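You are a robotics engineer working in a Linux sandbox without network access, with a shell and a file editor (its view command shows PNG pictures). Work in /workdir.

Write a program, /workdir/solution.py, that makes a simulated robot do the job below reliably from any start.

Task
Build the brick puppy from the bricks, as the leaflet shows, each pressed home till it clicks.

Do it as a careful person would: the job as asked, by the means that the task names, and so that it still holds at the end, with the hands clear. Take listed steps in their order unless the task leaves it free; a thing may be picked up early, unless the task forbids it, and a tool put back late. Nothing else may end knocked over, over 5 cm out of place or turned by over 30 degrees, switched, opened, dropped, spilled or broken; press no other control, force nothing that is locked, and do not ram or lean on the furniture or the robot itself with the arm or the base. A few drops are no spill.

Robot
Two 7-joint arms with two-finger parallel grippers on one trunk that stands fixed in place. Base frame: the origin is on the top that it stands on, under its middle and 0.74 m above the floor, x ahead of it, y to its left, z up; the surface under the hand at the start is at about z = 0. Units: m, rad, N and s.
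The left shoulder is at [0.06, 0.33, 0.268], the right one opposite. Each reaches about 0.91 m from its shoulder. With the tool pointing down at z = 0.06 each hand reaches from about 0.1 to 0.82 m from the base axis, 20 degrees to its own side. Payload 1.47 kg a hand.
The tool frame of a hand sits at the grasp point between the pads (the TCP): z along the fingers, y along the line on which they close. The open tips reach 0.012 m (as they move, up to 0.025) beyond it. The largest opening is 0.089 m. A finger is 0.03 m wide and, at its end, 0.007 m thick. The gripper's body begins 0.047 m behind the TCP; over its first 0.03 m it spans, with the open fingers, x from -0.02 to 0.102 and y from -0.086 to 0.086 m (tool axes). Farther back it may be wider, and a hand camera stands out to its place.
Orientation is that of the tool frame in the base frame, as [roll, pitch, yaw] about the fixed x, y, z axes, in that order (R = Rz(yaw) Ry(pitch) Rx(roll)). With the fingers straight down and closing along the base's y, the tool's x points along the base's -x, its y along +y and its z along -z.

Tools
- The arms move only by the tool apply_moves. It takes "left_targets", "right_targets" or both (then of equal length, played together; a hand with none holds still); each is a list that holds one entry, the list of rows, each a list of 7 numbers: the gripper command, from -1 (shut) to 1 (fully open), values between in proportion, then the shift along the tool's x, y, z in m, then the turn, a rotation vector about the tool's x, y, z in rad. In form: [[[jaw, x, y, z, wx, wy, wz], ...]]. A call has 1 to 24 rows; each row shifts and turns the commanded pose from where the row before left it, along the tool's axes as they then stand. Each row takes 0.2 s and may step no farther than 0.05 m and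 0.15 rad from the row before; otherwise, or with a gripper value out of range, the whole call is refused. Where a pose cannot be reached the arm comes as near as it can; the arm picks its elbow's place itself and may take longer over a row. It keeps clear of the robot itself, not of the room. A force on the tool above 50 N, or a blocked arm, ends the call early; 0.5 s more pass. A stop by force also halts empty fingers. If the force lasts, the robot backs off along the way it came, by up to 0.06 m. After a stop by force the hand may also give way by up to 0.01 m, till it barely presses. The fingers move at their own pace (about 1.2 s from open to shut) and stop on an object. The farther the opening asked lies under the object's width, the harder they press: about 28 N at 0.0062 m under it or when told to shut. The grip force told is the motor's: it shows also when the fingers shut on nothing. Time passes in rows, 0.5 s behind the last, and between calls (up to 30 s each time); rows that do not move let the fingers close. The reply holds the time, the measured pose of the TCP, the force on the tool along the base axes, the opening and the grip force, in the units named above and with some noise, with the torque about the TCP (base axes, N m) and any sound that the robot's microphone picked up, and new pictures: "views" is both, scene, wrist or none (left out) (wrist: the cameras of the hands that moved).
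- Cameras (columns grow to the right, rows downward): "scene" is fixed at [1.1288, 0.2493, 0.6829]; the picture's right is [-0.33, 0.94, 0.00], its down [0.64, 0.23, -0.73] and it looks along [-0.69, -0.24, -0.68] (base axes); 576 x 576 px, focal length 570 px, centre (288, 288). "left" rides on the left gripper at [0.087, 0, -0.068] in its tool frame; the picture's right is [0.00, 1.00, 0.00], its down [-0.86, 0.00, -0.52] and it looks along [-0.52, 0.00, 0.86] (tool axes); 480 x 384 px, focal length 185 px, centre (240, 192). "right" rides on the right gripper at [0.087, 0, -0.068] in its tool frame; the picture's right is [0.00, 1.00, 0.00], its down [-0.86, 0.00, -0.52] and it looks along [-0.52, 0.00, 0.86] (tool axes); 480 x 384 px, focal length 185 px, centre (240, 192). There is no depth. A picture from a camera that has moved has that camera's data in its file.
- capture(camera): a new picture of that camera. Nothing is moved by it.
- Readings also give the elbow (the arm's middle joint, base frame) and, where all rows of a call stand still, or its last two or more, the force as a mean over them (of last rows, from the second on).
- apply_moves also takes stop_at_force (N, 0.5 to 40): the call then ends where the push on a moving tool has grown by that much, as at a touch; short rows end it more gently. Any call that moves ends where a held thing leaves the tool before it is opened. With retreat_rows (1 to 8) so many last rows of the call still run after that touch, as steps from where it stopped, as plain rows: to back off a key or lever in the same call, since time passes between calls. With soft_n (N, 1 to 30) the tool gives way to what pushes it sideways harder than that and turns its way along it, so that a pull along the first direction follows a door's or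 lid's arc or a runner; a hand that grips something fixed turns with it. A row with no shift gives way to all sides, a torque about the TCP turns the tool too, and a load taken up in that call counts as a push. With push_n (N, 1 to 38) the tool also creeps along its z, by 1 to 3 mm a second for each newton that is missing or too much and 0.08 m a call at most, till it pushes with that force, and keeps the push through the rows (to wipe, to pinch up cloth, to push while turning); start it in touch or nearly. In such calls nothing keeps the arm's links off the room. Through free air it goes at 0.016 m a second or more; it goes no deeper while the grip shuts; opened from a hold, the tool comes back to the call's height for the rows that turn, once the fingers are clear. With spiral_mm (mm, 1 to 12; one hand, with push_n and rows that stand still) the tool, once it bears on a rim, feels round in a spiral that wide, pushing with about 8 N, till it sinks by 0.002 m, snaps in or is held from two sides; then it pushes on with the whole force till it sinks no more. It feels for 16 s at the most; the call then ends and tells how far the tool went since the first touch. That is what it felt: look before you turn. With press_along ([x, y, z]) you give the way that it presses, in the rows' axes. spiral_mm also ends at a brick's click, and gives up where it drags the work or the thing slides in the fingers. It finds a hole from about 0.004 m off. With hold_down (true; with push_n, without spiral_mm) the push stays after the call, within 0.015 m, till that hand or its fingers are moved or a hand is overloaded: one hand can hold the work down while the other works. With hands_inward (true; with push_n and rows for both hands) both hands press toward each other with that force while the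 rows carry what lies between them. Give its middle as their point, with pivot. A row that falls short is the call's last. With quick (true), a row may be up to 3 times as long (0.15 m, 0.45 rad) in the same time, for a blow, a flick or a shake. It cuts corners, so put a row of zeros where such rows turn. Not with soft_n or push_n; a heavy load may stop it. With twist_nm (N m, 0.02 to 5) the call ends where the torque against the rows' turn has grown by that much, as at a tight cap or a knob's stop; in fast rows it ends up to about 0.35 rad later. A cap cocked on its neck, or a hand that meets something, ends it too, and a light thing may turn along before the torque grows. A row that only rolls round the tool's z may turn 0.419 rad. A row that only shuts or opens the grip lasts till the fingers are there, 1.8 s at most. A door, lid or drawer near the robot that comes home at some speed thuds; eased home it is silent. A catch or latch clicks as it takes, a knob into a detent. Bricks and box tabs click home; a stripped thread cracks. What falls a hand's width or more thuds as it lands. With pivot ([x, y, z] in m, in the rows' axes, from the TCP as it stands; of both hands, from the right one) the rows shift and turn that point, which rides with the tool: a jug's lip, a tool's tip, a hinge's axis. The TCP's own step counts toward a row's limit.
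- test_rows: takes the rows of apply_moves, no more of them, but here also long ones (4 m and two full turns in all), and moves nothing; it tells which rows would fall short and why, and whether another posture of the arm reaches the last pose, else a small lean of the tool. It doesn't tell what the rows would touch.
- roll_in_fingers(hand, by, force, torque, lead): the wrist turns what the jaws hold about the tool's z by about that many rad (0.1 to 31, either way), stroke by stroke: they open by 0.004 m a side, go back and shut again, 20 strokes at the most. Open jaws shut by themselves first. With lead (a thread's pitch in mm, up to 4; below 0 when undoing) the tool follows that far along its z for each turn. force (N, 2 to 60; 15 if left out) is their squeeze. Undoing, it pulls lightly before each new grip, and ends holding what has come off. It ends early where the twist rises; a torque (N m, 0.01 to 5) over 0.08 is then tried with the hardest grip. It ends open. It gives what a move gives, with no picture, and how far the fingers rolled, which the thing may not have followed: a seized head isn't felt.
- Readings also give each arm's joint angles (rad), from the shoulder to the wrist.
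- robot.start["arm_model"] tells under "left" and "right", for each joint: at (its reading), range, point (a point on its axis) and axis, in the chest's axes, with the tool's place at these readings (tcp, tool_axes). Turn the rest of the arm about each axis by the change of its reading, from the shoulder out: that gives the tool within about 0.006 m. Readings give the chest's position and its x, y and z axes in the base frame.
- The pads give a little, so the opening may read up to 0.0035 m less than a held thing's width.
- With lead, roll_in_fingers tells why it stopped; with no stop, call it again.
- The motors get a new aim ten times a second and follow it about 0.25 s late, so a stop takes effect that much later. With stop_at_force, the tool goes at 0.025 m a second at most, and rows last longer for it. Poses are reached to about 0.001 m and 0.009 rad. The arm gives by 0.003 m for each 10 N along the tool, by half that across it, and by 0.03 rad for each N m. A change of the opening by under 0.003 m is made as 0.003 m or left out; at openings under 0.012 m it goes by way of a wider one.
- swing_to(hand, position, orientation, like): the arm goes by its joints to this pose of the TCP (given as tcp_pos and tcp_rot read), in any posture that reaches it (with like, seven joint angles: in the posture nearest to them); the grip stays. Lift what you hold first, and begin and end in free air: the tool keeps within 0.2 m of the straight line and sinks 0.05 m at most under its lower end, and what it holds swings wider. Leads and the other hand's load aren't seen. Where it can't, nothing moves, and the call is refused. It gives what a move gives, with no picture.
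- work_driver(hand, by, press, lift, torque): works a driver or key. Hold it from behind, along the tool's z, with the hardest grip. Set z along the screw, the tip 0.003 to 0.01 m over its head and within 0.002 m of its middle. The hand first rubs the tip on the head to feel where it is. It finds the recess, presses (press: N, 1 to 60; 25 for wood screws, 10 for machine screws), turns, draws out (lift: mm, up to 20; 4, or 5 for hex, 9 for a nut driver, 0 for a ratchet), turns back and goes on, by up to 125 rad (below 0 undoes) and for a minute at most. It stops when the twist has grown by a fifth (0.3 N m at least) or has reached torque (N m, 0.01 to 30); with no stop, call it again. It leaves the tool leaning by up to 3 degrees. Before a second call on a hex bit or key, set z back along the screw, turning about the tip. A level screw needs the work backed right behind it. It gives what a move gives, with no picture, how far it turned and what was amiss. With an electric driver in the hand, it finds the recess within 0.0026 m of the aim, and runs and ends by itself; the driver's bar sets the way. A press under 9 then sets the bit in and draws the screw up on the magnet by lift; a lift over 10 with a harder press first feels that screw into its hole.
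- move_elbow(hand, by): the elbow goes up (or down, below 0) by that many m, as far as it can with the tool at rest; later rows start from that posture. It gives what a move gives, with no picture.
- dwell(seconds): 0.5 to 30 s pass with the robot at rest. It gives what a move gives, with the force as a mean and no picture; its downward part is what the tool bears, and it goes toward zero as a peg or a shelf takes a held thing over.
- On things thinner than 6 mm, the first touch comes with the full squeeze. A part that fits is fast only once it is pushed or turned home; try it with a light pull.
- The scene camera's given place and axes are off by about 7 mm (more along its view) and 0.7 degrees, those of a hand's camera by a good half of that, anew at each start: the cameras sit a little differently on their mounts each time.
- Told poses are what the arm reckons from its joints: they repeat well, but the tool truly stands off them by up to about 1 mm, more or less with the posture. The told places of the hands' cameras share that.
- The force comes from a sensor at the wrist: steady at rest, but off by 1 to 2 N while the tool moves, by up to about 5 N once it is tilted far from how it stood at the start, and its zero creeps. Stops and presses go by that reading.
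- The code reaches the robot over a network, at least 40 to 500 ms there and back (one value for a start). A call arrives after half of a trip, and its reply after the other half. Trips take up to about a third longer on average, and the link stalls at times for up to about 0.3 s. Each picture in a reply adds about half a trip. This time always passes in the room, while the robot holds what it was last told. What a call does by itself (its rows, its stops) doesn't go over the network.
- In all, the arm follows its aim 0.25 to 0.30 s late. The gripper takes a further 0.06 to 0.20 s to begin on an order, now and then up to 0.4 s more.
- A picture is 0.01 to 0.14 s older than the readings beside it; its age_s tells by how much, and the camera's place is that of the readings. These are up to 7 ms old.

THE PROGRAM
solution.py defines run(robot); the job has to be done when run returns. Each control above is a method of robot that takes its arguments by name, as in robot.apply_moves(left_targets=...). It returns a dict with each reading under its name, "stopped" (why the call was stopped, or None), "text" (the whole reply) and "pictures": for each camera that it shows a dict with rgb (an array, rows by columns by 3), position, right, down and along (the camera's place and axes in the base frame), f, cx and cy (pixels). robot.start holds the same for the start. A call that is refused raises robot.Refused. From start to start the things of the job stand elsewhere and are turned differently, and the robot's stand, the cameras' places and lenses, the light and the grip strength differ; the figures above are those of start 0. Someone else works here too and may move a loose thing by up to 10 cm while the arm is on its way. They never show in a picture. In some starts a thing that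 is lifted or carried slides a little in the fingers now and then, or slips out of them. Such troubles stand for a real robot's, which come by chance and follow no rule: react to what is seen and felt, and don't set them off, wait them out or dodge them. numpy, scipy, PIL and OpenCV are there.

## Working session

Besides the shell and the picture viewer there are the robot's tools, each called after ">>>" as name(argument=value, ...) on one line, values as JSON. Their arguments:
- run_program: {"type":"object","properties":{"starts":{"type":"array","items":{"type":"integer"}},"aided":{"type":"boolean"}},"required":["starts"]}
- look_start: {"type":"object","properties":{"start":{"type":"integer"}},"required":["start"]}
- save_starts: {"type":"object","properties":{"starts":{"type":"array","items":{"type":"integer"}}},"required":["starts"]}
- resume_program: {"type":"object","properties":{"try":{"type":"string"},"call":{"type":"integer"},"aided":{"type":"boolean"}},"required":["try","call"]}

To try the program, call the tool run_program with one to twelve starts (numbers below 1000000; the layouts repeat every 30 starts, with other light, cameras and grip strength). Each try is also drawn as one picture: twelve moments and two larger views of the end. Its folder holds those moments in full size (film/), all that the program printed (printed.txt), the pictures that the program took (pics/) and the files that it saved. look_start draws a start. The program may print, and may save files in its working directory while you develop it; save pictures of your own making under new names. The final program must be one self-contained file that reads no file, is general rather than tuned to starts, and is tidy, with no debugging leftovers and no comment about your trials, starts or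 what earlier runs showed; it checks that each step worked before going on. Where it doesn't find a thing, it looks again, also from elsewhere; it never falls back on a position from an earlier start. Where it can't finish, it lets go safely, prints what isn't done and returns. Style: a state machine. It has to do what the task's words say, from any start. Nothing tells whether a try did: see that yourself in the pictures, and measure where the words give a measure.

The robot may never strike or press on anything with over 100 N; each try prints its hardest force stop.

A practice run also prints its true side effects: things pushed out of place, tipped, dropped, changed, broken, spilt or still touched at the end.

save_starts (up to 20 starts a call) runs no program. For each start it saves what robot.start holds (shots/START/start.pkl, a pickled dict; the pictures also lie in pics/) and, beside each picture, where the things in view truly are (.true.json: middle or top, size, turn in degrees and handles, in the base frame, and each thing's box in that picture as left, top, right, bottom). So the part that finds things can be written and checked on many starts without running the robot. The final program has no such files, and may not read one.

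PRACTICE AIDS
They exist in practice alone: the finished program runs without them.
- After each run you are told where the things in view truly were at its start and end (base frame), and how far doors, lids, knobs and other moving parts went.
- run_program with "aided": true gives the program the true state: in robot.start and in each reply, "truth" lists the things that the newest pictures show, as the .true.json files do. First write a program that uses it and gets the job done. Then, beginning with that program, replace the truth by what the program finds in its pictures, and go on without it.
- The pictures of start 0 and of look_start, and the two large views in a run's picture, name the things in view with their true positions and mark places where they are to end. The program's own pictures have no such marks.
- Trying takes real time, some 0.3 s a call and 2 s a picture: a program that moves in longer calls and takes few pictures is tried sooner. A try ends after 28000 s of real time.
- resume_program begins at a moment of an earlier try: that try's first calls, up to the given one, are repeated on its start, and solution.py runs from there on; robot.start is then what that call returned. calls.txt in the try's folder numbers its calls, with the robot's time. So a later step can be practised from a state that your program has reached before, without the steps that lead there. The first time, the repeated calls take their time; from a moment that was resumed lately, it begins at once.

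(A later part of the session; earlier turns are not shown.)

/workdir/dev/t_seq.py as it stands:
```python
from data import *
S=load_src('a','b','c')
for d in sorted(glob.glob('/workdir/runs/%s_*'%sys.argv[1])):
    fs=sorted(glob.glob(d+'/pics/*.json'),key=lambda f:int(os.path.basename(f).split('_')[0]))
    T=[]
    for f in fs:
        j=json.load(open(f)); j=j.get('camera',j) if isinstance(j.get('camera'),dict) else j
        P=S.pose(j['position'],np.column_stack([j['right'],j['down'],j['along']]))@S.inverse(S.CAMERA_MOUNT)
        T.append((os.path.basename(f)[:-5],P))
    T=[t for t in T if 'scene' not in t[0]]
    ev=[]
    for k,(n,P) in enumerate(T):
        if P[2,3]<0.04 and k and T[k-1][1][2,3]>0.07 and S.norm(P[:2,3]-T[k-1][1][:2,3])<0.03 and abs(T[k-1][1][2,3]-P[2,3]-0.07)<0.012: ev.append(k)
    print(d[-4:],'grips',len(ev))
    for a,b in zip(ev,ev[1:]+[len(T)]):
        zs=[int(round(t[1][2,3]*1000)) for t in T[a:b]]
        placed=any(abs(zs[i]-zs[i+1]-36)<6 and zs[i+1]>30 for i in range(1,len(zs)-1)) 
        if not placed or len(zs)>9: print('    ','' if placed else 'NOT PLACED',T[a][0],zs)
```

View /workdir/v/ev033.png

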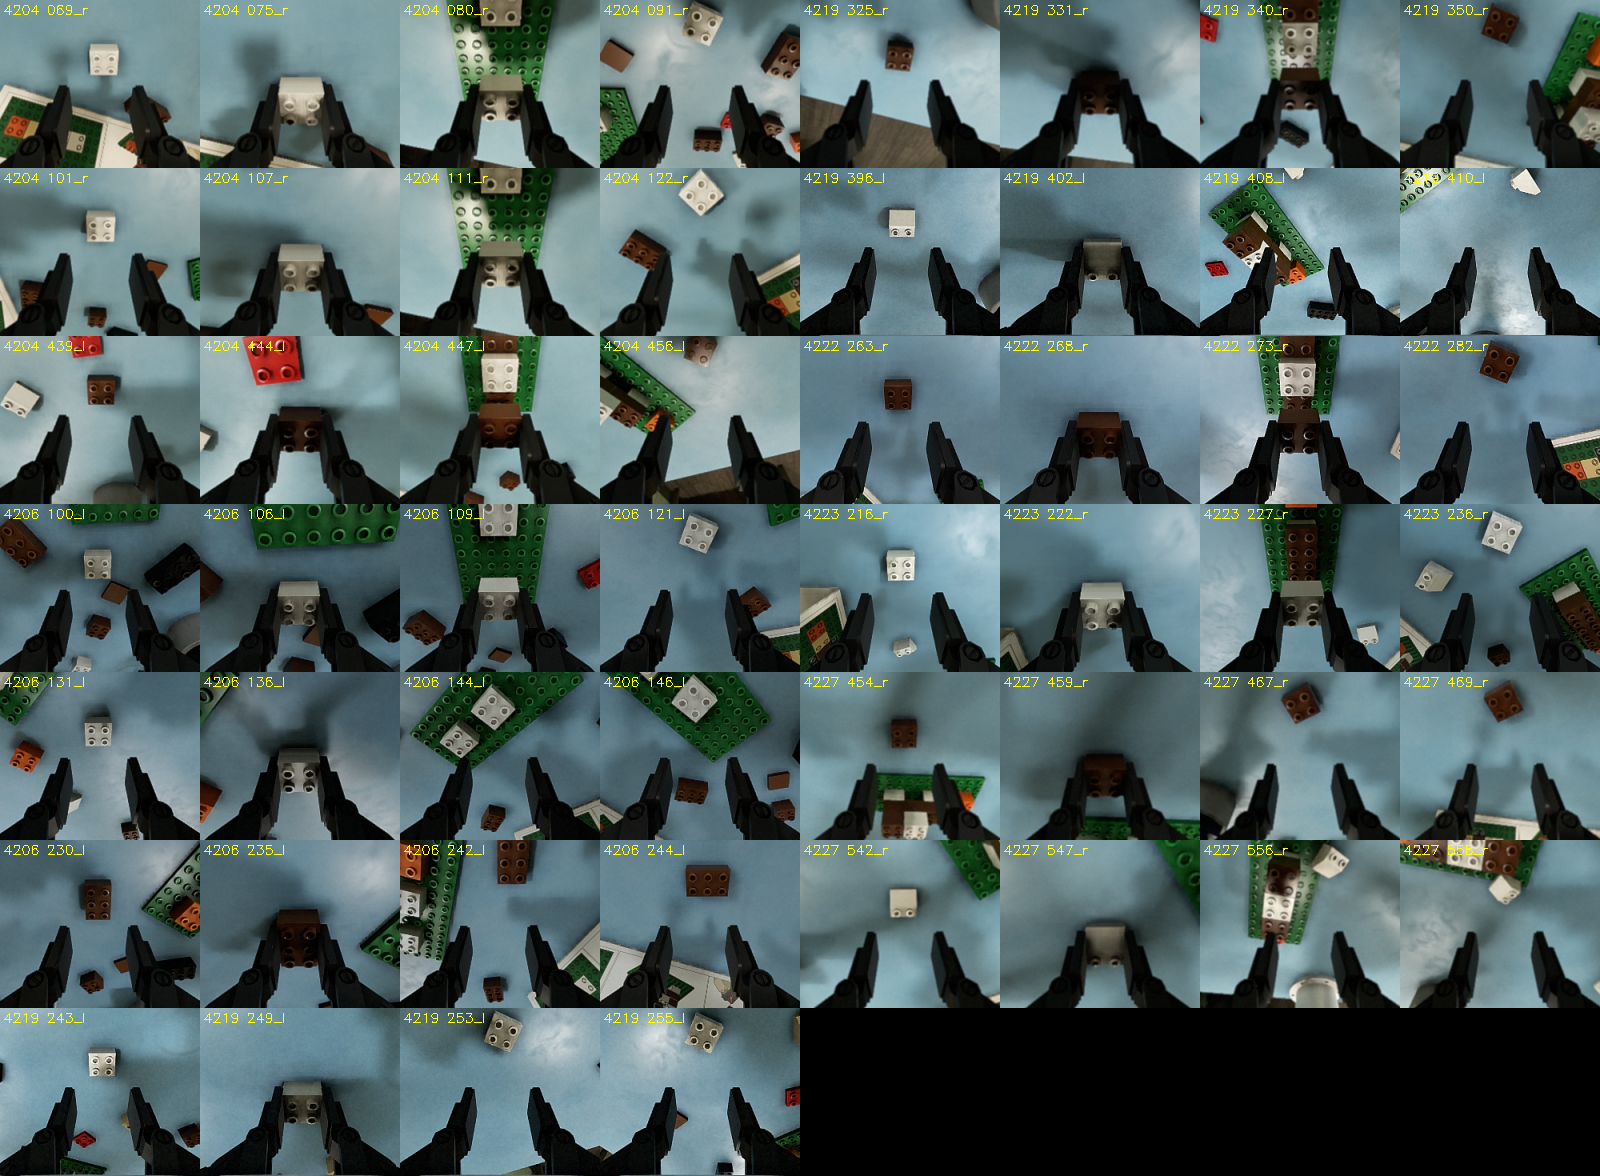

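>>> run_program(starts=[5400,5401,5403,5407,5409,5411,5412,5413,5415,5417,5421,5426])

```text
start 5400: the program ran to its end; ended at 965 s after 562 calls; force stops 0; side effects: none; picture: runs/034_start5400/film.png
truly, at the start (base frame, m): green base plate middle [0.547, -0.142, 0.005], turned 12.0 degrees; white two-by-two brick middle [0.624, 0.1, 0.012], turned -107.0 degrees; white two-by-two brick middle [0.384, 0.133, 0.012], turned -90.0 degrees; orange two-by-two brick middle [0.276, 0.035, 0.012], turned -96.0 degrees; brown two-by-three brick middle [0.531, 0.199, 0.012], turned 24.0 degrees; brown two-by-three brick middle [0.137, 0.077, 0.012], turned 50.0 degrees; white two-by-two brick middle [0.547, 0.088, 0.012], turned 40.0 degrees; brown two-by-two brick middle [0.312, 0.247, 0.012], turned 95.0 degrees; brown two-by-two brick middle [0.698, 0.021, 0.012], turned 3.0 degrees; white two-by-two sloped brick middle [0.398, -0.136, 0.012], turned -59.0 degrees; red two-by-two building plate middle [0.511, -0.037, 0.005], turned 170.0 degrees; brown two-by-four brick middle [0.755, -0.155, 0.012], turned 75.0 degrees; black two-by-four brick middle [0.82, 0.02, 0.012], turned 83.0 degrees; beige two-by-two sloped brick middle [0.406, -0.029, 0.012], turned 93.0 degrees; brown two-by-two building tile middle [0.598, 0.217, 0.003], turned 151.0 degrees; leaflet middle [0.481, -0.361, 0.133], turned 179.0 degrees
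truly, at the end (base frame, m): green base plate middle [0.542, -0.137, 0.005], turned 13.0 degrees; white two-by-two brick middle [0.495, -0.148, 0.018], turned -77.0 degrees; white two-by-two brick middle [0.526, -0.141, 0.057], turned -166.0 degrees; orange two-by-two brick middle [0.604, -0.122, 0.018], turned 104.0 degrees; brown two-by-three brick middle [0.503, -0.147, 0.037], turned 14.0 degrees; brown two-by-three brick middle [0.549, -0.135, 0.037], turned 13.0 degrees; white two-by-two brick middle [0.557, -0.133, 0.018], turned -167.0 degrees; brown two-by-two brick middle [0.495, -0.148, 0.057], turned 13.0 degrees; brown two-by-two brick middle [0.557, -0.134, 0.057], turned 103.0 degrees; white two-by-two sloped brick middle [0.495, -0.148, 0.076], turned 13.0 degrees; red two-by-two building plate middle [0.557, -0.134, 0.069], turned 13.0 degrees; brown two-by-four brick middle [0.557, -0.134, 0.082], turned -167.0 degrees; black two-by-four brick middle [0.541, -0.137, 0.101], turned -77.0 degrees; beige two-by-two sloped brick middle [0.573, -0.13, 0.101], turned 13.0 degrees; brown two-by-two building tile middle [0.541, -0.137, 0.112], turned 103.0 degrees; leaflet middle [0.481, -0.361, 0.133], turned 179.0 degrees
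The puppy is built.

start 5401: the program ran to its end; ended at 1209 s after 633 calls; force stops 0; side effects: none; picture: runs/034_start5401/film.png
truly, at the start (base frame, m): green base plate middle [0.427, 0.008, 0.005], turned -7.0 degrees; white two-by-two brick middle [0.785, -0.106, 0.012], turned -82.0 degrees; white two-by-two brick middle [0.538, 0.105, 0.012], turned -91.0 degrees; orange two-by-two brick middle [0.379, -0.143, 0.012], turned 21.0 degrees; brown two-by-three brick middle [0.095, -0.013, 0.012], turned 142.0 degrees; brown two-by-three brick middle [0.276, 0.067, 0.012], turned -114.0 degrees; white two-by-two brick middle [0.615, 0.216, 0.012], turned 152.0 degrees; brown two-by-two brick middle [0.205, 0.18, 0.012], turned 122.0 degrees; brown two-by-two brick middle [0.554, -0.18, 0.012], turned 69.0 degrees; white two-by-two sloped brick middle [0.281, -0.174, 0.012], turned -81.0 degrees; red two-by-two building plate middle [0.489, 0.178, 0.005], turned 140.0 degrees; brown two-by-four brick middle [0.651, 0.048, 0.012], turned 131.0 degrees; black two-by-four brick middle [0.77, 0.115, 0.012], turned 71.0 degrees; beige two-by-two sloped brick middle [0.686, -0.128, 0.012], turned 71.0 degrees; brown two-by-two building tile middle [0.487, -0.089, 0.003], turned -123.0 degrees; leaflet middle [0.396, -0.347, 0.133], turned 176.0 degrees
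truly, at the end (base frame, m): green base plate middle [0.423, 0.007, 0.005], turned -8.0 degrees; white two-by-two brick middle [0.407, 0.009, 0.018], turned 172.0 degrees; white two-by-two brick middle [0.439, 0.004, 0.057], turned 82.0 degrees; orange two-by-two brick middle [0.36, 0.015, 0.018], turned -8.0 degrees; brown two-by-three brick middle [0.415, 0.008, 0.037], turned 172.0 degrees; brown two-by-three brick middle [0.463, 0.001, 0.037], turned -8.0 degrees; white two-by-two brick middle [0.471, 0.0, 0.018], turned 82.0 degrees; brown two-by-two brick middle [0.407, 0.009, 0.057], turned -98.0 degrees; brown two-by-two brick middle [0.471, 0.0, 0.057], turned 172.0 degrees; white two-by-two sloped brick middle [0.471, 0.0, 0.076], turned 172.0 degrees; brown two-by-four brick middle [0.407, 0.009, 0.082], turned -8.0 degrees; black two-by-four brick middle [0.423, 0.007, 0.101], turned -98.0 degrees; beige two-by-two sloped brick middle [0.391, 0.011, 0.101], turned 172.0 degrees; brown two-by-two building tile middle [0.423, 0.007, 0.112], turned 172.0 degrees; leaflet middle [0.396, -0.347, 0.133], turned 176.0 degrees
The puppy is built.

start 5403: the program ran to its end; ended at 976 s after 498 calls; force stops 0; side effects: none; picture: runs/034_start5403/film.png
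truly, at the start (base frame, m): green base plate middle [0.313, -0.034, 0.005], turned 96.0 degrees; white two-by-two brick middle [0.437, 0.111, 0.012], turned 157.0 degrees; white two-by-two brick middle [0.259, -0.31, 0.012], turned 134.0 degrees; orange two-by-two brick middle [0.423, -0.156, 0.012], turned -122.0 degrees; brown two-by-three brick middle [0.157, -0.112, 0.012], turned 119.0 degrees; white two-by-two brick middle [0.414, -0.001, 0.012], turned -38.0 degrees; brown two-by-two brick middle [0.15, -0.432, 0.012], turned 78.0 degrees; brown two-by-two brick middle [0.308, 0.359, 0.012], turned 111.0 degrees; white two-by-two sloped brick middle [0.424, -0.222, 0.012], turned 139.0 degrees; red two-by-two building plate middle [0.528, 0.248, 0.005], turned 57.0 degrees; brown two-by-four brick middle [0.204, 0.288, 0.012], turned -169.0 degrees; black two-by-four brick middle [0.437, 0.221, 0.012], turned -105.0 degrees; brown two-by-two building tile middle [0.33, 0.139, 0.003], turned -142.0 degrees; leaflet middle [0.6, -0.069, 0.133], turned -84.0 degrees
truly, at the end (base frame, m): green base plate middle [0.312, -0.027, 0.005], turned 97.0 degrees; white two-by-two brick middle [0.31, -0.011, 0.018], turned 7.0 degrees; white two-by-two brick middle [0.314, -0.043, 0.057], turned -83.0 degrees; orange two-by-two brick middle [0.304, 0.037, 0.018], turned -83.0 degrees; brown two-by-three brick middle [0.311, -0.019, 0.037], turned 97.0 degrees; brown two-by-three brick middle [0.316, -0.067, 0.037], turned -83.0 degrees; white two-by-two brick middle [0.317, -0.075, 0.018], turned -173.0 degrees; brown two-by-two brick middle [0.31, -0.011, 0.057], turned -83.0 degrees; brown two-by-two brick middle [0.317, -0.074, 0.057], turned 97.0 degrees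; white two-by-two sloped brick middle [0.317, -0.074, 0.076], turned 97.0 degrees; red two-by-two building plate middle [0.31, -0.011, 0.069], turned -173.0 degrees; brown two-by-four brick middle [0.31, -0.011, 0.082], turned -83.0 degrees; black two-by-four brick middle [0.312, -0.027, 0.101], turned -173.0 degrees; beige two-by-two sloped brick middle [0.308, 0.005, 0.102], turned 97.0 degrees; brown two-by-two building tile middle [0.312, -0.027, 0.112], turned 97.0 degrees; leaflet middle [0.6, -0.069, 0.133], turned -84.0 degrees
The puppy is built.

start 5407: the program ran to its end; ended at 1766 s after 763 calls; force stops 0; side effects: none; picture: runs/034_start5407/film.png
truly, at the start (base frame, m): green base plate middle [0.425, 0.028, 0.005], turned 6.0 degrees; white two-by-two brick middle [0.669, -0.131, 0.012], turned 164.0 degrees; white two-by-two brick middle [0.212, 0.027, 0.012], turned -1.0 degrees; orange two-by-two brick middle [0.151, -0.018, 0.012], turned 72.0 degrees; brown two-by-three brick middle [0.139, 0.067, 0.012], turned -79.0 degrees; brown two-by-three brick middle [0.194, 0.259, 0.012], turned -84.0 degrees; white two-by-two brick middle [0.553, -0.168, 0.012], turned 61.0 degrees; brown two-by-two brick middle [0.579, 0.042, 0.012], turned 3.0 degrees; brown two-by-two brick middle [0.857, 0.02, 0.012], turned -150.0 degrees; white two-by-two sloped brick middle [0.257, -0.073, 0.012], turned -35.0 degrees; red two-by-two building plate middle [0.567, 0.15, 0.005], turned -128.0 degrees; brown two-by-four brick middle [0.581, 0.257, 0.012], turned 24.0 degrees; black two-by-four brick middle [0.832, 0.103, 0.012], turned -97.0 degrees; beige two-by-two sloped brick middle [0.421, -0.089, 0.012], turned -86.0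 degrees; brown two-by-two building tile middle [0.506, 0.16, 0.003], turned 1.0 degrees; leaflet middle [0.403, -0.328, 0.133], turned -177.0 degrees
truly, at the end (base frame, m): green base plate middle [0.426, 0.025, 0.005], turned 7.0 degrees; white two-by-two brick middle [0.411, 0.023, 0.057], turned -83.0 degrees; white two-by-two brick middle [0.442, 0.027, 0.018], turned -173.0 degrees; orange two-by-two brick middle [0.49, 0.033, 0.018], turned -82.0 degrees; brown two-by-three brick middle [0.434, 0.026, 0.037], turned -173.0 degrees; brown two-by-three brick middle [0.387, 0.02, 0.037], turned 7.0 degrees; white two-by-two brick middle [0.379, 0.019, 0.018], turned 97.0 degrees; brown two-by-two brick middle [0.379, 0.019, 0.057], turned 7.0 degrees; brown two-by-two brick middle [0.442, 0.027, 0.057], turned -173.0 degrees; white two-by-two sloped brick middle [0.379, 0.019, 0.076], turned 7.0 degrees; brown two-by-four brick middle [0.442, 0.026, 0.082], turned 7.0 degrees; black two-by-four brick middle [0.426, 0.024, 0.101], turned 97.0 degrees; beige two-by-two sloped brick middle [0.458, 0.029, 0.101], turned 7.0 degrees; brown two-by-two building tile middle [0.427, 0.024, 0.112], turned 7.0 degrees; leaflet middle [0.403, -0.328, 0.133], turned -177.0 degrees
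The puppy is built.

start 5409: the program ran to its end; ended at 1243 s after 560 calls; force stops 0; side effects: none; picture: runs/034_start5409/film.png
truly, at the start (base frame, m): green base plate middle [0.562, -0.2, 0.005], turned 51.0 degrees; white two-by-two brick middle [0.199, -0.072, 0.012], turned -111.0 degrees; white two-by-two brick middle [0.338, -0.064, 0.012], turned -101.0 degrees; orange two-by-two brick middle [0.527, -0.381, 0.012], turned 45.0 degrees; brown two-by-three brick middle [0.232, -0.201, 0.012], turned -13.0 degrees; brown two-by-three brick middle [0.43, -0.304, 0.012], turned -36.0 degrees; white two-by-two brick middle [0.42, 0.056, 0.012], turned 163.0 degrees; brown two-by-two brick middle [0.412, -0.202, 0.012], turned 143.0 degrees; brown two-by-two brick middle [0.072, -0.111, 0.012], turned 78.0 degrees; white two-by-two sloped brick middle [0.284, -0.14, 0.012], turned -113.0 degrees; red two-by-two building plate middle [0.177, 0.077, 0.005], turned -123.0 degrees; brown two-by-four brick middle [0.277, 0.034, 0.012], turned -50.0 degrees; black two-by-four brick middle [0.046, 0.077, 0.012], turned 159.0 degrees; beige two-by-two sloped brick middle [0.499, -0.082, 0.012], turned 35.0 degrees; brown two-by-two building tile middle [0.434, -0.141, 0.003], turned -39.0 degrees; leaflet middle [0.628, 0.055, 0.133], turned -45.0 degrees
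truly, at the end (base frame, m): green base plate middle [0.556, -0.201, 0.005], turned 48.0 degrees; white two-by-two brick middle [0.546, -0.213, 0.057], turned -42.0 degrees; white two-by-two brick middle [0.524, -0.236, 0.018], turned -132.0 degrees; orange two-by-two brick middle [0.599, -0.153, 0.018], turned 48.0 degrees; brown two-by-three brick middle [0.562, -0.195, 0.037], turned 48.0 degrees; brown two-by-three brick middle [0.529, -0.23, 0.037], turned 48.0 degrees; white two-by-two brick middle [0.567, -0.189, 0.018], turned 138.0 degrees; brown two-by-two brick middle [0.524, -0.236, 0.057], turned 138.0 degrees; brown two-by-two brick middle [0.567, -0.189, 0.057], turned -132.0 degrees; white two-by-two sloped brick middle [0.524, -0.236, 0.076], turned 48.0 degrees; red two-by-two building plate middle [0.567, -0.189, 0.069], turned -42.0 degrees; brown two-by-four brick middle [0.567, -0.189, 0.082], turned 48.0 degrees; black two-by-four brick middle [0.556, -0.201, 0.101], turned 138.0 degrees; beige two-by-two sloped brick middle [0.577, -0.177, 0.101], turned 48.0 degrees; brown two-by-two building tile middle [0.556, -0.201, 0.112], turned -42.0 degrees; leaflet middle [0.628, 0.055, 0.133], turned -45.0 degrees
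The puppy is built.

start 5411: the program ran to its end; ended at 1351 s after 699 calls; force stops 0; side effects: none; picture: runs/034_start5411/film.png
truly, at the start (base frame, m): green base plate middle [0.22, -0.107, 0.005], turned -175.0 degrees; white two-by-two brick middle [0.689, 0.245, 0.012], turned 47.0 degrees; white two-by-two brick middle [0.049, -0.152, 0.012], turned 131.0 degrees; orange two-by-two brick middle [0.381, 0.039, 0.012], turned -30.0 degrees; brown two-by-three brick middle [0.404, 0.126, 0.012], turned 112.0 degrees; brown two-by-three brick middle [0.161, 0.031, 0.012], turned -175.0 degrees; white two-by-two brick middle [0.583, 0.049, 0.012], turned 0.0 degrees; brown two-by-two brick middle [0.386, 0.192, 0.012], turned 34.0 degrees; brown two-by-two brick middle [0.55, 0.268, 0.012], turned 31.0 degrees; white two-by-two sloped brick middle [0.201, 0.095, 0.012], turned 21.0 degrees; red two-by-two building plate middle [0.458, -0.003, 0.005], turned -19.0 degrees; brown two-by-four brick middle [0.637, -0.069, 0.012], turned 161.0 degrees; black two-by-four brick middle [0.784, -0.004, 0.012], turned -100.0 degrees; beige two-by-two sloped brick middle [0.649, 0.071, 0.012], turned 98.0 degrees; brown two-by-two building tile middle [0.385, -0.039, 0.003], turned -120.0 degrees; leaflet middle [0.437, -0.326, 0.133], turned -176.0 degrees
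truly, at the end (base frame, m): green base plate middle [0.222, -0.102, 0.005], turned -174.0 degrees; white two-by-two brick middle [0.238, -0.1, 0.018], turned -84.0 degrees; white two-by-two brick middle [0.206, -0.103, 0.057], turned 6.0 degrees; orange two-by-two brick middle [0.286, -0.095, 0.018], turned -174.0 degrees; brown two-by-three brick middle [0.182, -0.106, 0.037], turned -174.0 degrees; brown two-by-three brick middle [0.23, -0.101, 0.037], turned 6.0 degrees; white two-by-two brick middle [0.174, -0.107, 0.018], turned 6.0 degrees; brown two-by-two brick middle [0.238, -0.1, 0.057], turned 96.0 degrees; brown two-by-two brick middle [0.174, -0.107, 0.057], turned 6.0 degrees; white two-by-two sloped brick middle [0.174, -0.107, 0.076], turned 6.0 degrees; brown two-by-four brick middle [0.238, -0.1, 0.082], turned 6.0 degrees; black two-by-four brick middle [0.222, -0.102, 0.101], turned -84.0 degrees; beige two-by-two sloped brick middle [0.254, -0.099, 0.101], turned 6.0 degrees; brown two-by-two building tile middle [0.222, -0.102, 0.112], turned -174.0 degrees; leaflet middle [0.437, -0.326, 0.133], turned -176.0 degrees
The puppy is built.

start 5412: the program ran to its end; ended at 1046 s after 567 calls; force stops 0; side effects: none; picture: runs/034_start5412/film.png
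truly, at the start (base frame, m): green base plate middle [0.328, -0.075, 0.005], turned 93.0 degrees; white two-by-two brick middle [0.376, 0.229, 0.012], turned 127.0 degrees; white two-by-two brick middle [0.211, -0.514, 0.012], turned -100.0 degrees; orange two-by-two brick middle [0.16, -0.21, 0.012], turned -117.0 degrees; brown two-by-three brick middle [0.19, -0.108, 0.012], turned 133.0 degrees; brown two-by-three brick middle [0.423, -0.351, 0.012], turned 148.0 degrees; white two-by-two brick middle [0.425, 0.056, 0.012], turned 2.0 degrees; brown two-by-two brick middle [0.433, -0.235, 0.012], turned 90.0 degrees; brown two-by-two brick middle [0.295, 0.083, 0.012], turned 98.0 degrees; white two-by-two sloped brick middle [0.363, -0.561, 0.012], turned -15.0 degrees; red two-by-two building plate middle [0.311, -0.319, 0.005], turned 85.0 degrees; brown two-by-four brick middle [0.452, 0.152, 0.012], turned -16.0 degrees; black two-by-four brick middle [0.181, 0.228, 0.012], turned 81.0 degrees; beige two-by-two sloped brick middle [0.15, -0.042, 0.012], turned -63.0 degrees; brown two-by-two building tile middle [0.205, 0.145, 0.003], turned 115.0 degrees; leaflet middle [0.624, -0.215, 0.133], turned -87.0 degrees
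truly, at the end (base frame, m): green base plate middle [0.328, -0.075, 0.005], turned 93.0 degrees; white two-by-two brick middle [0.331, -0.122, 0.018], turned 3.0 degrees; white two-by-two brick middle [0.329, -0.09, 0.057], turned -177.0 degrees; orange two-by-two brick middle [0.325, -0.011, 0.018], turned 3.0 degrees; brown two-by-three brick middle [0.328, -0.066, 0.037], turned -87.0 degrees; brown two-by-three brick middle [0.33, -0.114, 0.037], turned -87.0 degrees; white two-by-two brick middle [0.327, -0.058, 0.018], turned -177.0 degrees; brown two-by-two brick middle [0.331, -0.122, 0.057], turned 93.0 degrees; brown two-by-two brick middle [0.327, -0.058, 0.057], turned -87.0 degrees; white two-by-two sloped brick middle [0.331, -0.122, 0.076], turned 93.0 degrees; brown two-by-four brick middle [0.327, -0.058, 0.082], turned -87.0 degrees; black two-by-four brick middle [0.328, -0.074, 0.101], turned -177.0 degrees; beige two-by-two sloped brick middle [0.326, -0.043, 0.101], turned 93.0 degrees; brown two-by-two building tile middle [0.328, -0.074, 0.112], turned 93.0 degrees; leaflet middle [0.624, -0.215, 0.133], turned -87.0 degrees; sidewalk chalk box middle [0.665, 0.4, 0.023], turned -78.0 degrees
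The puppy is built.

start 5413: the program ran to its end; ended at 1400 s after 726 calls; force stops 0; side effects: none; picture: runs/034_start5413/film.png
truly, at the start (base frame, m): green base plate middle [0.544, -0.13, 0.005], turned -131.0 degrees; white two-by-two brick middle [0.864, -0.005, 0.012], turned 153.0 degrees; white two-by-two brick middle [0.14, 0.128, 0.012], turned 75.0 degrees; orange two-by-two brick middle [0.452, 0.121, 0.012], turned 53.0 degrees; brown two-by-three brick middle [0.401, 0.043, 0.012], turned 169.0 degrees; brown two-by-three brick middle [0.282, -0.142, 0.012], turned 88.0 degrees; white two-by-two brick middle [0.746, 0.175, 0.012], turned -111.0 degrees; brown two-by-two brick middle [0.375, -0.056, 0.012], turned 141.0 degrees; brown two-by-two brick middle [0.582, 0.093, 0.012], turned -1.0 degrees; white two-by-two sloped brick middle [0.216, -0.046, 0.012], turned 93.0 degrees; red two-by-two building plate middle [0.758, -0.153, 0.005], turned 151.0 degrees; brown two-by-four brick middle [0.708, -0.041, 0.012], turned 5.0 degrees; black two-by-four brick middle [0.835, 0.119, 0.012], turned 73.0 degrees; beige two-by-two sloped brick middle [0.703, 0.068, 0.012], turned -67.0 degrees; brown two-by-two building tile middle [0.795, -0.077, 0.003], turned 54.0 degrees; leaflet middle [0.456, -0.349, 0.133], turned 179.0 degrees
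truly, at the end (base frame, m): green base plate middle [0.552, -0.119, 0.005], turned -129.0 degrees; white two-by-two brick middle [0.542, -0.131, 0.057], turned 141.0 degrees; white two-by-two brick middle [0.522, -0.156, 0.018], turned -39.0 degrees; orange two-by-two brick middle [0.593, -0.069, 0.018], turned 51.0 degrees; brown two-by-three brick middle [0.557, -0.113, 0.037], turned 51.0 degrees; white two-by-two brick middle [0.562, -0.106, 0.018], turned -129.0 degrees; brown two-by-two brick middle [0.562, -0.106, 0.057], turned 141.0 degrees; white two-by-two sloped brick middle [0.522, -0.156, 0.076], turned 51.0 degrees; brown two-by-four brick middle [0.562, -0.106, 0.082], turned -129.0 degrees; black two-by-four brick middle [0.552, -0.119, 0.101], turned -39.0 degrees; beige two-by-two sloped brick middle [0.573, -0.094, 0.101], turned 51.0 degrees; brown two-by-two building tile middle [0.552, -0.119, 0.112], turned -129.0 degrees; leaflet middle [0.456, -0.349, 0.133], turned 179.0 degrees
The puppy is built.

start 5415: the program ran to its end; ended at 3866 s after 1570 calls; force stops 0; side effects: none; picture: runs/034_start5415/film.png
truly, at the start (base frame, m): green base plate middle [0.38, -0.245, 0.005], turned 91.0 degrees; white two-by-two brick middle [0.243, -0.309, 0.012], turned -136.0 degrees; white two-by-two brick middle [0.506, -0.355, 0.012], turned 22.0 degrees; orange two-by-two brick middle [0.557, -0.536, 0.012], turned 104.0 degrees; brown two-by-three brick middle [0.467, -0.602, 0.012], turned -124.0 degrees; brown two-by-three brick middle [0.314, -0.457, 0.012], turned -87.0 degrees; white two-by-two brick middle [0.175, -0.221, 0.012], turned 156.0 degrees; brown two-by-two brick middle [0.415, -0.462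, 0.012], turned 70.0 degrees; brown two-by-two brick middle [0.176, -0.138, 0.012], turned 95.0 degrees; white two-by-two sloped brick middle [0.268, -0.369, 0.012], turned -134.0 degrees; red two-by-two building plate middle [0.278, 0.006, 0.005], turned -128.0 degrees; black two-by-four brick middle [0.261, -0.098, 0.012], turned 155.0 degrees; beige two-by-two sloped brick middle [0.055, -0.184, 0.012], turned 125.0 degrees; brown two-by-two building tile middle [0.095, -0.034, 0.003], turned -38.0 degrees; leaflet middle [0.594, -0.135, 0.133], turned -47.0 degrees
truly, at the end (base frame, m): green base plate middle [0.28, 0.086, 0.005], turned -1.0 degrees; white two-by-two brick middle [0.264, 0.087, 0.057], turned 179.0 degrees; white two-by-two brick middle [0.232, 0.087, 0.018], turned -91.0 degrees; orange two-by-two brick middle [0.344, 0.085, 0.018], turned 179.0 degrees; brown two-by-three brick middle [0.24, 0.087, 0.037], turned 179.0 degrees; brown two-by-three brick middle [0.288, 0.086, 0.037], turned 179.0 degrees; white two-by-two brick middle [0.296, 0.086, 0.018], turned -91.0 degrees; brown two-by-two brick middle [0.232, 0.087, 0.057], turned 179.0 degrees; brown two-by-two brick middle [0.296, 0.086, 0.057], turned -1.0 degrees; white two-by-two sloped brick middle [0.232, 0.087, 0.076], turned -1.0 degrees; red two-by-two building plate middle [0.296, 0.086, 0.069], turned -91.0 degrees; brown two-by-four brick middle [0.296, 0.086, 0.082], turned 179.0 degrees; black two-by-four brick middle [0.28, 0.086, 0.101], turned 89.0 degrees; beige two-by-two sloped brick middle [0.312, 0.085, 0.101], turned -1.0 degrees; brown two-by-two building tile middle [0.28, 0.086, 0.112], turned -1.0 degrees; sidewalk chalk box middle [0.187, 0.4, 0.023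], turned -33.0 degrees
The puppy is built.

start 5417: the program ran to its end; ended at 1006 s after 581 calls; force stops 0; side effects: none; picture: runs/034_start5417/film.png
truly, at the start (base frame, m): green base plate middle [0.315, -0.436, 0.005], turned -171.0 degrees; white two-by-two brick middle [0.213, 0.003, 0.012], turned 127.0 degrees; white two-by-two brick middle [0.559, -0.541, 0.012], turned -46.0 degrees; orange two-by-two brick middle [0.538, -0.364, 0.012], turned -18.0 degrees; brown two-by-three brick middle [0.437, -0.147, 0.012], turned -31.0 degrees; brown two-by-three brick middle [0.475, -0.289, 0.012], turned 72.0 degrees; white two-by-two brick middle [0.221, -0.111, 0.012], turned -154.0 degrees; brown two-by-two brick middle [0.623, -0.42, 0.012], turned 150.0 degrees; brown two-by-two brick middle [0.283, 0.024, 0.012], turned -60.0 degrees; white two-by-two sloped brick middle [0.672, -0.456, 0.012], turned 16.0 degrees; red two-by-two building plate middle [0.19, -0.321, 0.005], turned -151.0 degrees; black two-by-four brick middle [0.217, 0.106, 0.012], turned 134.0 degrees; beige two-by-two sloped brick middle [0.28, -0.196, 0.012], turned -80.0 degrees; brown two-by-two building tile middle [0.342, -0.093, 0.003], turned -2.0 degrees; leaflet middle [0.59, -0.038, 0.133], turned -52.0 degrees
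truly, at the end (base frame, m): green base plate middle [0.318, -0.438, 0.005], turned -170.0 degrees; white two-by-two brick middle [0.27, -0.447, 0.018], turned -170.0 degrees; white two-by-two brick middle [0.302, -0.441, 0.057], turned 10.0 degrees; orange two-by-two brick middle [0.381, -0.427, 0.018], turned -80.0 degrees; brown two-by-three brick middle [0.326, -0.437, 0.037], turned 10.0 degrees; brown two-by-three brick middle [0.278, -0.445, 0.037], turned -170.0 degrees; white two-by-two brick middle [0.333, -0.436, 0.018], turned -170.0 degrees; brown two-by-two brick middle [0.333, -0.436, 0.057], turned -170.0 degrees; brown two-by-two brick middle [0.27, -0.447, 0.057], turned -170.0 degrees; white two-by-two sloped brick middle [0.27, -0.447, 0.076], turned 10.0 degrees; red two-by-two building plate middle [0.333, -0.436, 0.069], turned -80.0 degrees; brown two-by-four brick middle [0.333, -0.436, 0.082], turned 10.0 degrees; black two-by-four brick middle [0.318, -0.438, 0.101], turned 100.0 degrees; beige two-by-two sloped brick middle [0.349, -0.433, 0.101], turned 10.0 degrees; brown two-by-two building tile middle [0.318, -0.438, 0.112], turned -80.0 degrees
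The puppy is built.

start 5421: the program ran to its end; ended at 1099 s after 583 calls; force stops 0; side effects: none; picture: runs/034_start5421/film.png
truly, at the start (base frame, m): green base plate middle [0.284, 0.283, 0.005], turned 138.0 degrees; white two-by-two brick middle [0.503, 0.578, 0.012], turned 75.0 degrees; white two-by-two brick middle [0.349, 0.046, 0.012], turned -50.0 degrees; orange two-by-two brick middle [0.062, -0.1, 0.012], turned -67.0 degrees; brown two-by-three brick middle [0.35, 0.446, 0.012], turned -109.0 degrees; brown two-by-three brick middle [0.154, 0.098, 0.012], turned -177.0 degrees; white two-by-two brick middle [0.387, 0.165, 0.012], turned 117.0 degrees; brown two-by-two brick middle [0.422, 0.226, 0.012], turned 42.0 degrees; white two-by-two sloped brick middle [0.233, -0.063, 0.012], turned -74.0 degrees; red two-by-two building plate middle [0.406, 0.337, 0.005], turned -13.0 degrees; brown two-by-four brick middle [0.609, 0.374, 0.012], turned -140.0 degrees; black two-by-four brick middle [0.731, 0.447, 0.012], turned 164.0 degrees; beige two-by-two sloped brick middle [0.506, 0.427, 0.012], turned 122.0 degrees; brown two-by-two building tile middle [0.552, 0.193, 0.003], turned 39.0 degrees; leaflet middle [0.62, -0.036, 0.133], turned -133.0 degrees
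truly, at the end (base frame, m): green base plate middle [0.314, 0.31, 0.005], turned 131.0 degrees; white two-by-two brick middle [0.324, 0.298, 0.057], turned -139.0 degrees; white two-by-two brick middle [0.303, 0.322, 0.018], turned 131.0 degrees; orange two-by-two brick middle [0.272, 0.358, 0.018], turned -49.0 degrees; brown two-by-three brick middle [0.34, 0.279, 0.037], turned -49.0 degrees; brown two-by-three brick middle [0.308, 0.316, 0.037], turned 131.0 degrees; white two-by-two brick middle [0.345, 0.273, 0.018], turned -139.0 degrees; brown two-by-two brick middle [0.303, 0.322, 0.057], turned 41.0 degrees; brown two-by-two brick middle [0.345, 0.273, 0.057], turned 41.0 degrees; white two-by-two sloped brick middle [0.345, 0.273, 0.076], turned 131.0 degrees; brown two-by-four brick middle [0.303, 0.322, 0.082], turned 131.0 degrees; black two-by-four brick middle [0.314, 0.309, 0.101], turned 41.0 degrees; beige two-by-two sloped brick middle [0.293, 0.333, 0.102], turned 131.0 degrees; brown two-by-two building tile middle [0.314, 0.309, 0.112], turned 41.0 degrees; leaflet middle [0.62, -0.036, 0.133], turned -133.0 degrees
The puppy is built.

start 5426: the program ran to its end; ended at 1367 s after 666 calls; force stops 0; side effects: none; picture: runs/034_start5426/film.png
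truly, at the start (base frame, m): green base plate middle [0.449, -0.03, 0.005], turned 102.0 degrees; white two-by-two brick middle [0.6, 0.069, 0.012], turned -55.0 degrees; white two-by-two brick middle [0.326, 0.199, 0.012], turned 103.0 degrees; orange two-by-two brick middle [0.279, -0.009, 0.012], turned 110.0 degrees; brown two-by-three brick middle [0.478, 0.178, 0.012], turned -149.0 degrees; white two-by-two brick middle [0.633, 0.176, 0.012], turned 176.0 degrees; brown two-by-two brick middle [0.198, -0.035, 0.012], turned -127.0 degrees; brown two-by-two brick middle [0.671, 0.096, 0.012], turned -47.0 degrees; white two-by-two sloped brick middle [0.098, 0.217, 0.012], turned -15.0 degrees; red two-by-two building plate middle [0.749, 0.094, 0.005], turned -95.0 degrees; brown two-by-four brick middle [0.764, -0.132, 0.012], turned 128.0 degrees; black two-by-four brick middle [0.816, 0.105, 0.012], turned 45.0 degrees; beige two-by-two sloped brick middle [0.593, -0.058, 0.012], turned 114.0 degrees; brown two-by-two building tile middle [0.398, 0.125, 0.003], turned -29.0 degrees; leaflet middle [0.344, -0.336, 0.133], turned 174.0 degrees
truly, at the end (base frame, m): green base plate middle [0.446, -0.022, 0.005], turned 104.0 degrees; white two-by-two brick middle [0.457, -0.068, 0.018], turned -166.0 degrees; white two-by-two brick middle [0.45, -0.038, 0.057], turned -76.0 degrees; brown two-by-three brick middle [0.455, -0.061, 0.037], turned -76.0 degrees; brown two-by-three brick middle [0.444, -0.014, 0.037], turned 104.0 degrees; brown two-by-two brick middle [0.457, -0.068, 0.057], turned -76.0 degrees; white two-by-two sloped brick middle [0.457, -0.069, 0.076], turned 104.0 degrees; brown two-by-four brick middle [0.442, -0.006, 0.082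], turned 104.0 degrees; black two-by-four brick middle [0.446, -0.022, 0.101], turned -166.0 degrees; beige two-by-two sloped brick middle [0.438, 0.009, 0.101], turned 104.0 degrees; brown two-by-two building tile middle [0.446, -0.022, 0.112], turned -76.0 degrees; leaflet middle [0.344, -0.336, 0.133], turned 174.0 degrees
The puppy is built.
```

```bash
cd /workdir/dev; export OMP_NUM_THREADS=1; cmp ../solution.py /tmp/final_v2.py && echo same; timeout 200 python t_seq.py 034 | cut -c1-330
```

```text
same
5400 grips 14
      076_left [33, 84, 48, 47, 47, 48, 94, 120, 120, 120, 120, 102]
      143_right [33, 84, 49, 94, 102, 101, 100, 100, 100, 103]
      452_right [33, 148, 112, 158, 103, 159, 158, 159, 159, 103]
5401 grips 16
      044_left [32, 84, 47, 93, 120, 120, 120, 119, 106, 100, 100, 100, 100, 102]
      208_right [33, 103, 68, 113, 103, 99, 99, 100, 100, 103]
     NOT PLACED 274_left [33, 100, 100, 100, 100, 103]
     NOT PLACED 440_left [26, 100, 101, 100, 100, 96]
      468_left [26, 135, 100, 145, 103, 98, 100, 100, 100, 100, 103]
      523_left [33, 148, 112, 158, 101, 100, 100, 100, 100, 103]
5403 grips 14
      164_left [33, 103, 68, 113, 140, 139, 139, 139, 103, 103]
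      240_left [32, 122, 87, 85, 132, 107, 100, 100, 100, 100, 102]
      360_left [26, 135, 99, 145, 106, 99, 100, 100, 100, 103]
5407 grips 16
     NOT PLACED 117_right [33, 100, 100, 100, 100, 103]
      141_right [33, 84, 49, 94, 120, 120, 120, 119, 107, 100, 100, 100, 100, 103]
     NOT PLACED 209_right [33, 100, 100, 100, 100, 103]
      347_right [33, 122, 86, 133, 105, 100, 100, 100, 100, 103]
      512_left [33, 148, 111, 158, 160, 100, 160, 160, 100, 100, 100, 100, 100, 99, 220, 220, 160, 160, 100, 101, 100, 100, 100, 100, 100, 220, 220, 100, 100, 100, 100, 100, 100, 100, 100, 100, 105, 110, 102, 100, 100, 100, 100, 103]
5409 grips 17
     NOT PLACED 049_right [33, 100, 100, 100, 100, 100, 100, 100, 100, 103]
     NOT PLACED 317_right [33, 122, 100, 100, 100, 100, 103]
     NOT PLACED 437_right [33, 148, 100, 100, 100, 100, 103]
      463_right [33, 149, 112, 159, 98, 98, 100, 100, 100, 100, 103]
5411 grips 20
     NOT PLACED 053_left [33, 100, 100, 100, 100, 100, 100, 100, 100, 102]
     NOT PLACED 136_left [33, 100, 99, 99, 100, 103]
     NOT PLACED 155_left [33, 84, 100, 100, 100, 100, 103]
     NOT PLACED 240_left [33, 100, 100, 100, 100, 100, 100, 99, 100, 102]
      336_left [32, 103, 67, 112, 106, 113, 114, 114, 114, 102]
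     NOT PLACED 451_left [32, 100, 100, 100, 100, 102]
     NOT PLACED 509_left [33, 133, 133, 133, 133, 103]
      587_left [32, 147, 112, 159, 103, 100, 100, 100, 100, 103]
5412 grips 14
      084_left [32, 83, 47, 94, 119, 120, 120, 120, 107, 100, 100, 100, 100, 102]
      462_right [33, 148, 113, 158, 107, 100, 101, 100, 100, 104]
5413 grips 14
      223_left [33, 103, 67, 113, 106, 114, 114, 114, 114, 103]
      314_right [33, 123, 86, 87, 87, 87, 87, 87, 87, 87, 87, 87, 88, 87, 87, 87, 133, 103]
      461_right [34, 143, 106, 153, 99, 152, 152, 153, 153, 97]
      546_right [33, 148, 113, 158, 102, 159, 159, 159, 158, 103]
      657_left [33, 168, 132, 133, 178, 101, 178, 178, 178, 178, 97]
5415 grips 18
      045_right [33, 85, 48, 48, 100, 100, 100, 100, 100, 100, 100, 100, 100, 100, 101, 101, 100, 100, 100, 100, 160, 180, 180, 180, 100, 100, 100, 100, 160, 100, 100, 100, 101, 100, 100, 100, 100, 100, 100, 100, 100, 100, 100, 100, 101, 100, 100, 100, 100, 160, 100, 100, 100, 100, 100, 100, 100, 100, 100, 100, 100, 101, 100, 10
     NOT PLACED 690_right [32, 84, 99, 100, 100, 100, 102]
      727_right [33, 84, 49, 48, 49, 100, 100, 100, 100, 103]
      773_right [33, 84, 84, 48, 48, 100, 100, 100, 100, 100, 100, 100, 100, 103, 103]
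      986_right [33, 104, 67, 68, 113, 107, 101, 100, 101, 101, 104]
     NOT PLACED 1102_left [33, 122, 100, 100, 100, 100, 100, 100, 100, 100, 100, 100, 100, 101, 102]
      1268_right [33, 142, 106, 152, 97, 99, 100, 100, 100, 100, 96]
      1347_right [27, 136, 100, 146, 160, 100, 160, 160, 106, 100, 100, 100, 100, 103]
      1478_right [33, 168, 132, 132, 178, 107, 178, 178, 179, 178, 103]
      1540_right [33, 168, 132, 177, 100, 178, 178, 178, 178, 97]
5417 grips 16
      280_right [33, 123, 88, 133, 102, 100, 100, 100, 100, 103]
     NOT PLACED 324_right [33, 100, 101, 100, 100, 103]
      373_right [33, 142, 106, 152, 100, 100, 100, 101, 100, 96]
      431_right [27, 136, 100, 101, 101, 145, 106, 100, 100, 100, 100, 103]
5421 grips 14
      539_left [27, 181, 145, 145, 145, 145, 145, 144, 145, 203, 173]
5426 grips 15
      169_left [33, 103, 67, 113, 104, 100, 160, 100, 160, 104, 100, 100, 100, 160, 102, 114, 114, 114, 114, 103]
      369_left [32, 122, 86, 86, 132, 106, 100, 100, 100, 100, 102]
      431_left [32, 141, 104, 152, 99, 100, 100, 99, 100, 96]
      481_left [28, 136, 100, 147, 100, 100, 101, 100, 100, 100, 99, 102]
      542_left [33, 148, 113, 113, 112, 183, 102, 100, 100, 100, 100, 102]
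```

View /workdir/runs/034_start5415/film.png

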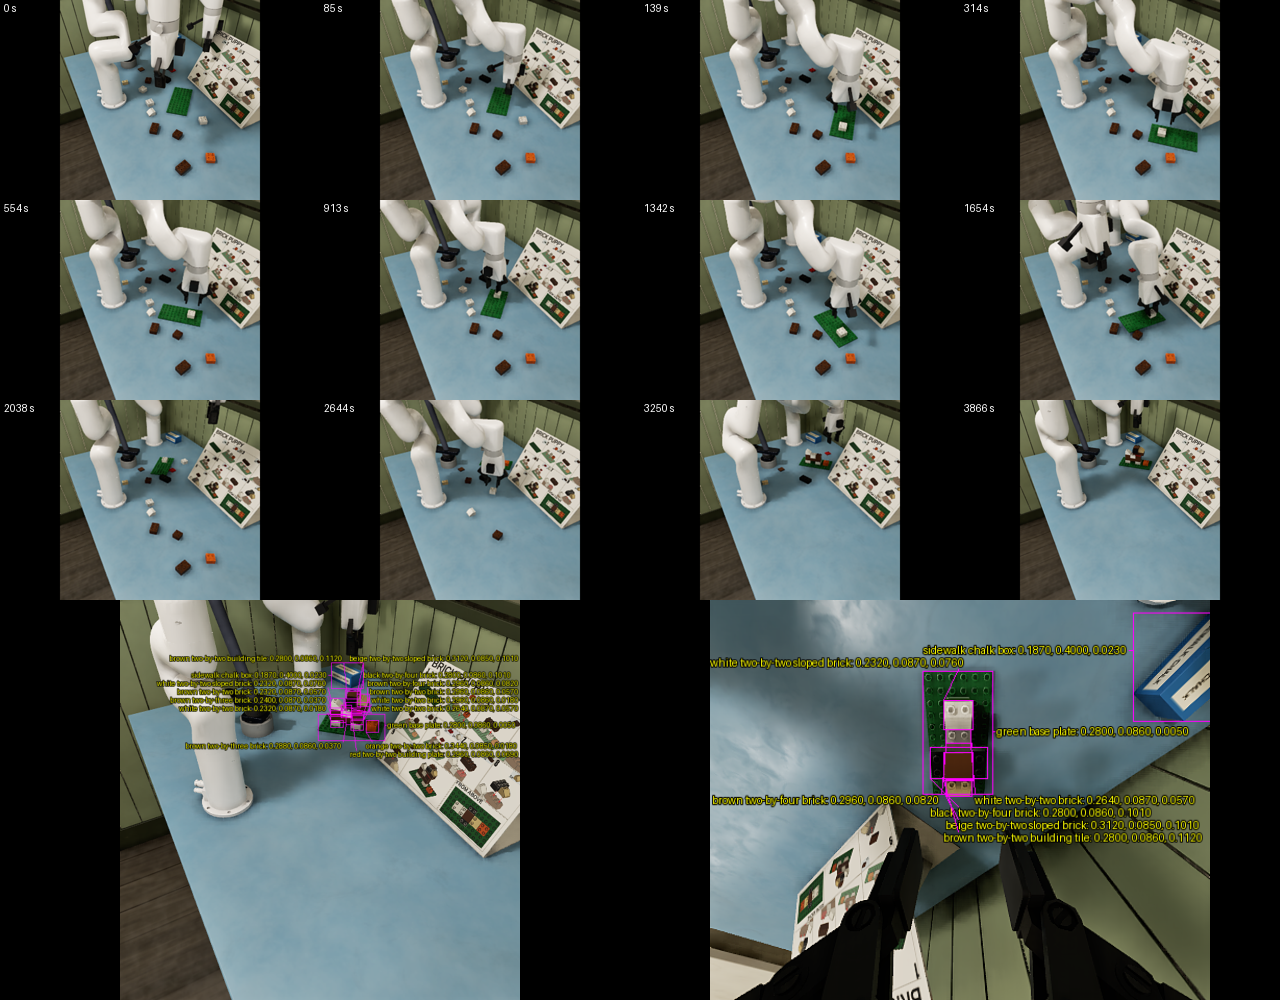

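```bash
cd /workdir; python - <<'E'
import glob,cv2,numpy as np,os
d='/workdir/runs/034_start5415'
num=lambda f:int(os.path.basename(f).split('_')[0])
fs=sorted(glob.glob(d+'/pics/*.png'),key=num)
k=[num(f) for f in fs].index(45)
ims=[]
for f in fs[k:k+20]:
    im=cv2.resize(cv2.imread(f)[0:330,60:420],(300,275),interpolation=cv2.INTER_AREA)
    cv2.putText(im,os.path.basename(f)[:5],(3,14),0,0.5,(0,255,255),1); ims.append(im)
cv2.imwrite('/workdir/v/ev5415.png',np.vstack([np.hstack(ims[i:i+5]) for i in range(0,20,5)]))
ims=[]
for d in sorted(glob.glob('/workdir/runs/034_*')):
    fs=sorted(glob.glob(d+'/pics/*.png'),key=num)
    im=cv2.imread(fs[-1])[60:290,90:390]
    cv2.putText(im,d[-4:],(5,20),0,0.6,(0,255,255),2); ims.append(im)
cv2.imwrite('/workdir/v/end034.png',np.vstack([np.hstack(ims[i:i+4]) for i in (0,4,8)]))
E
sed -n 40,90p runs/034_start5415/calls.txt | tr '\n' ';'
```

```text
40 102.8 s apply_moves;41 104.5 s apply_moves;42 105.5 s apply_moves;43 106.8 s apply_moves;44 107.7 s apply_moves;45 108.6 s apply_moves;46 109.5 s apply_moves;47 110.4 s apply_moves;48 111.3 s apply_moves;49 112.2 s apply_moves;50 113.1 s apply_moves;51 115.4 s apply_moves;52 116.8 s apply_moves;53 118.1 s apply_moves;54 119.4 s apply_moves;55 120.3 s apply_moves;56 122.0 s apply_moves;57 122.9 s apply_moves;58 123.8 s apply_moves;59 126.0 s apply_moves;60 127.7 s swing_to;61 129.9 s apply_moves;62 131.9 s apply_moves;63 133.4 s apply_moves;64 134.8 s apply_moves;65 138.9 s swing_to;66 139.8 s apply_moves;67 142.8 s swing_to;68 143.7 s apply_moves;69 146.6 s swing_to;70 147.4 s apply_moves;71 154.0 s swing_to;72 154.9 s apply_moves;73 183.5 s swing_to;74 185.6 s apply_moves;75 187.7 s apply_moves;76 188.6 s apply_moves;77 190.3 s apply_moves;78 191.6 s apply_moves;79 193.4 s swing_to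;80 195.6 s apply_moves;81 197.4 s apply_moves;82 198.9 s apply_moves;83 200.2 s apply_moves;84 205.2 s swing_to;85 206.1 s apply_moves;86 208.9 s swing_to;87 209.8 s apply_moves;88 216.3 s swing_to;89 217.3 s apply_moves;90 220.3 s swing_to;
```

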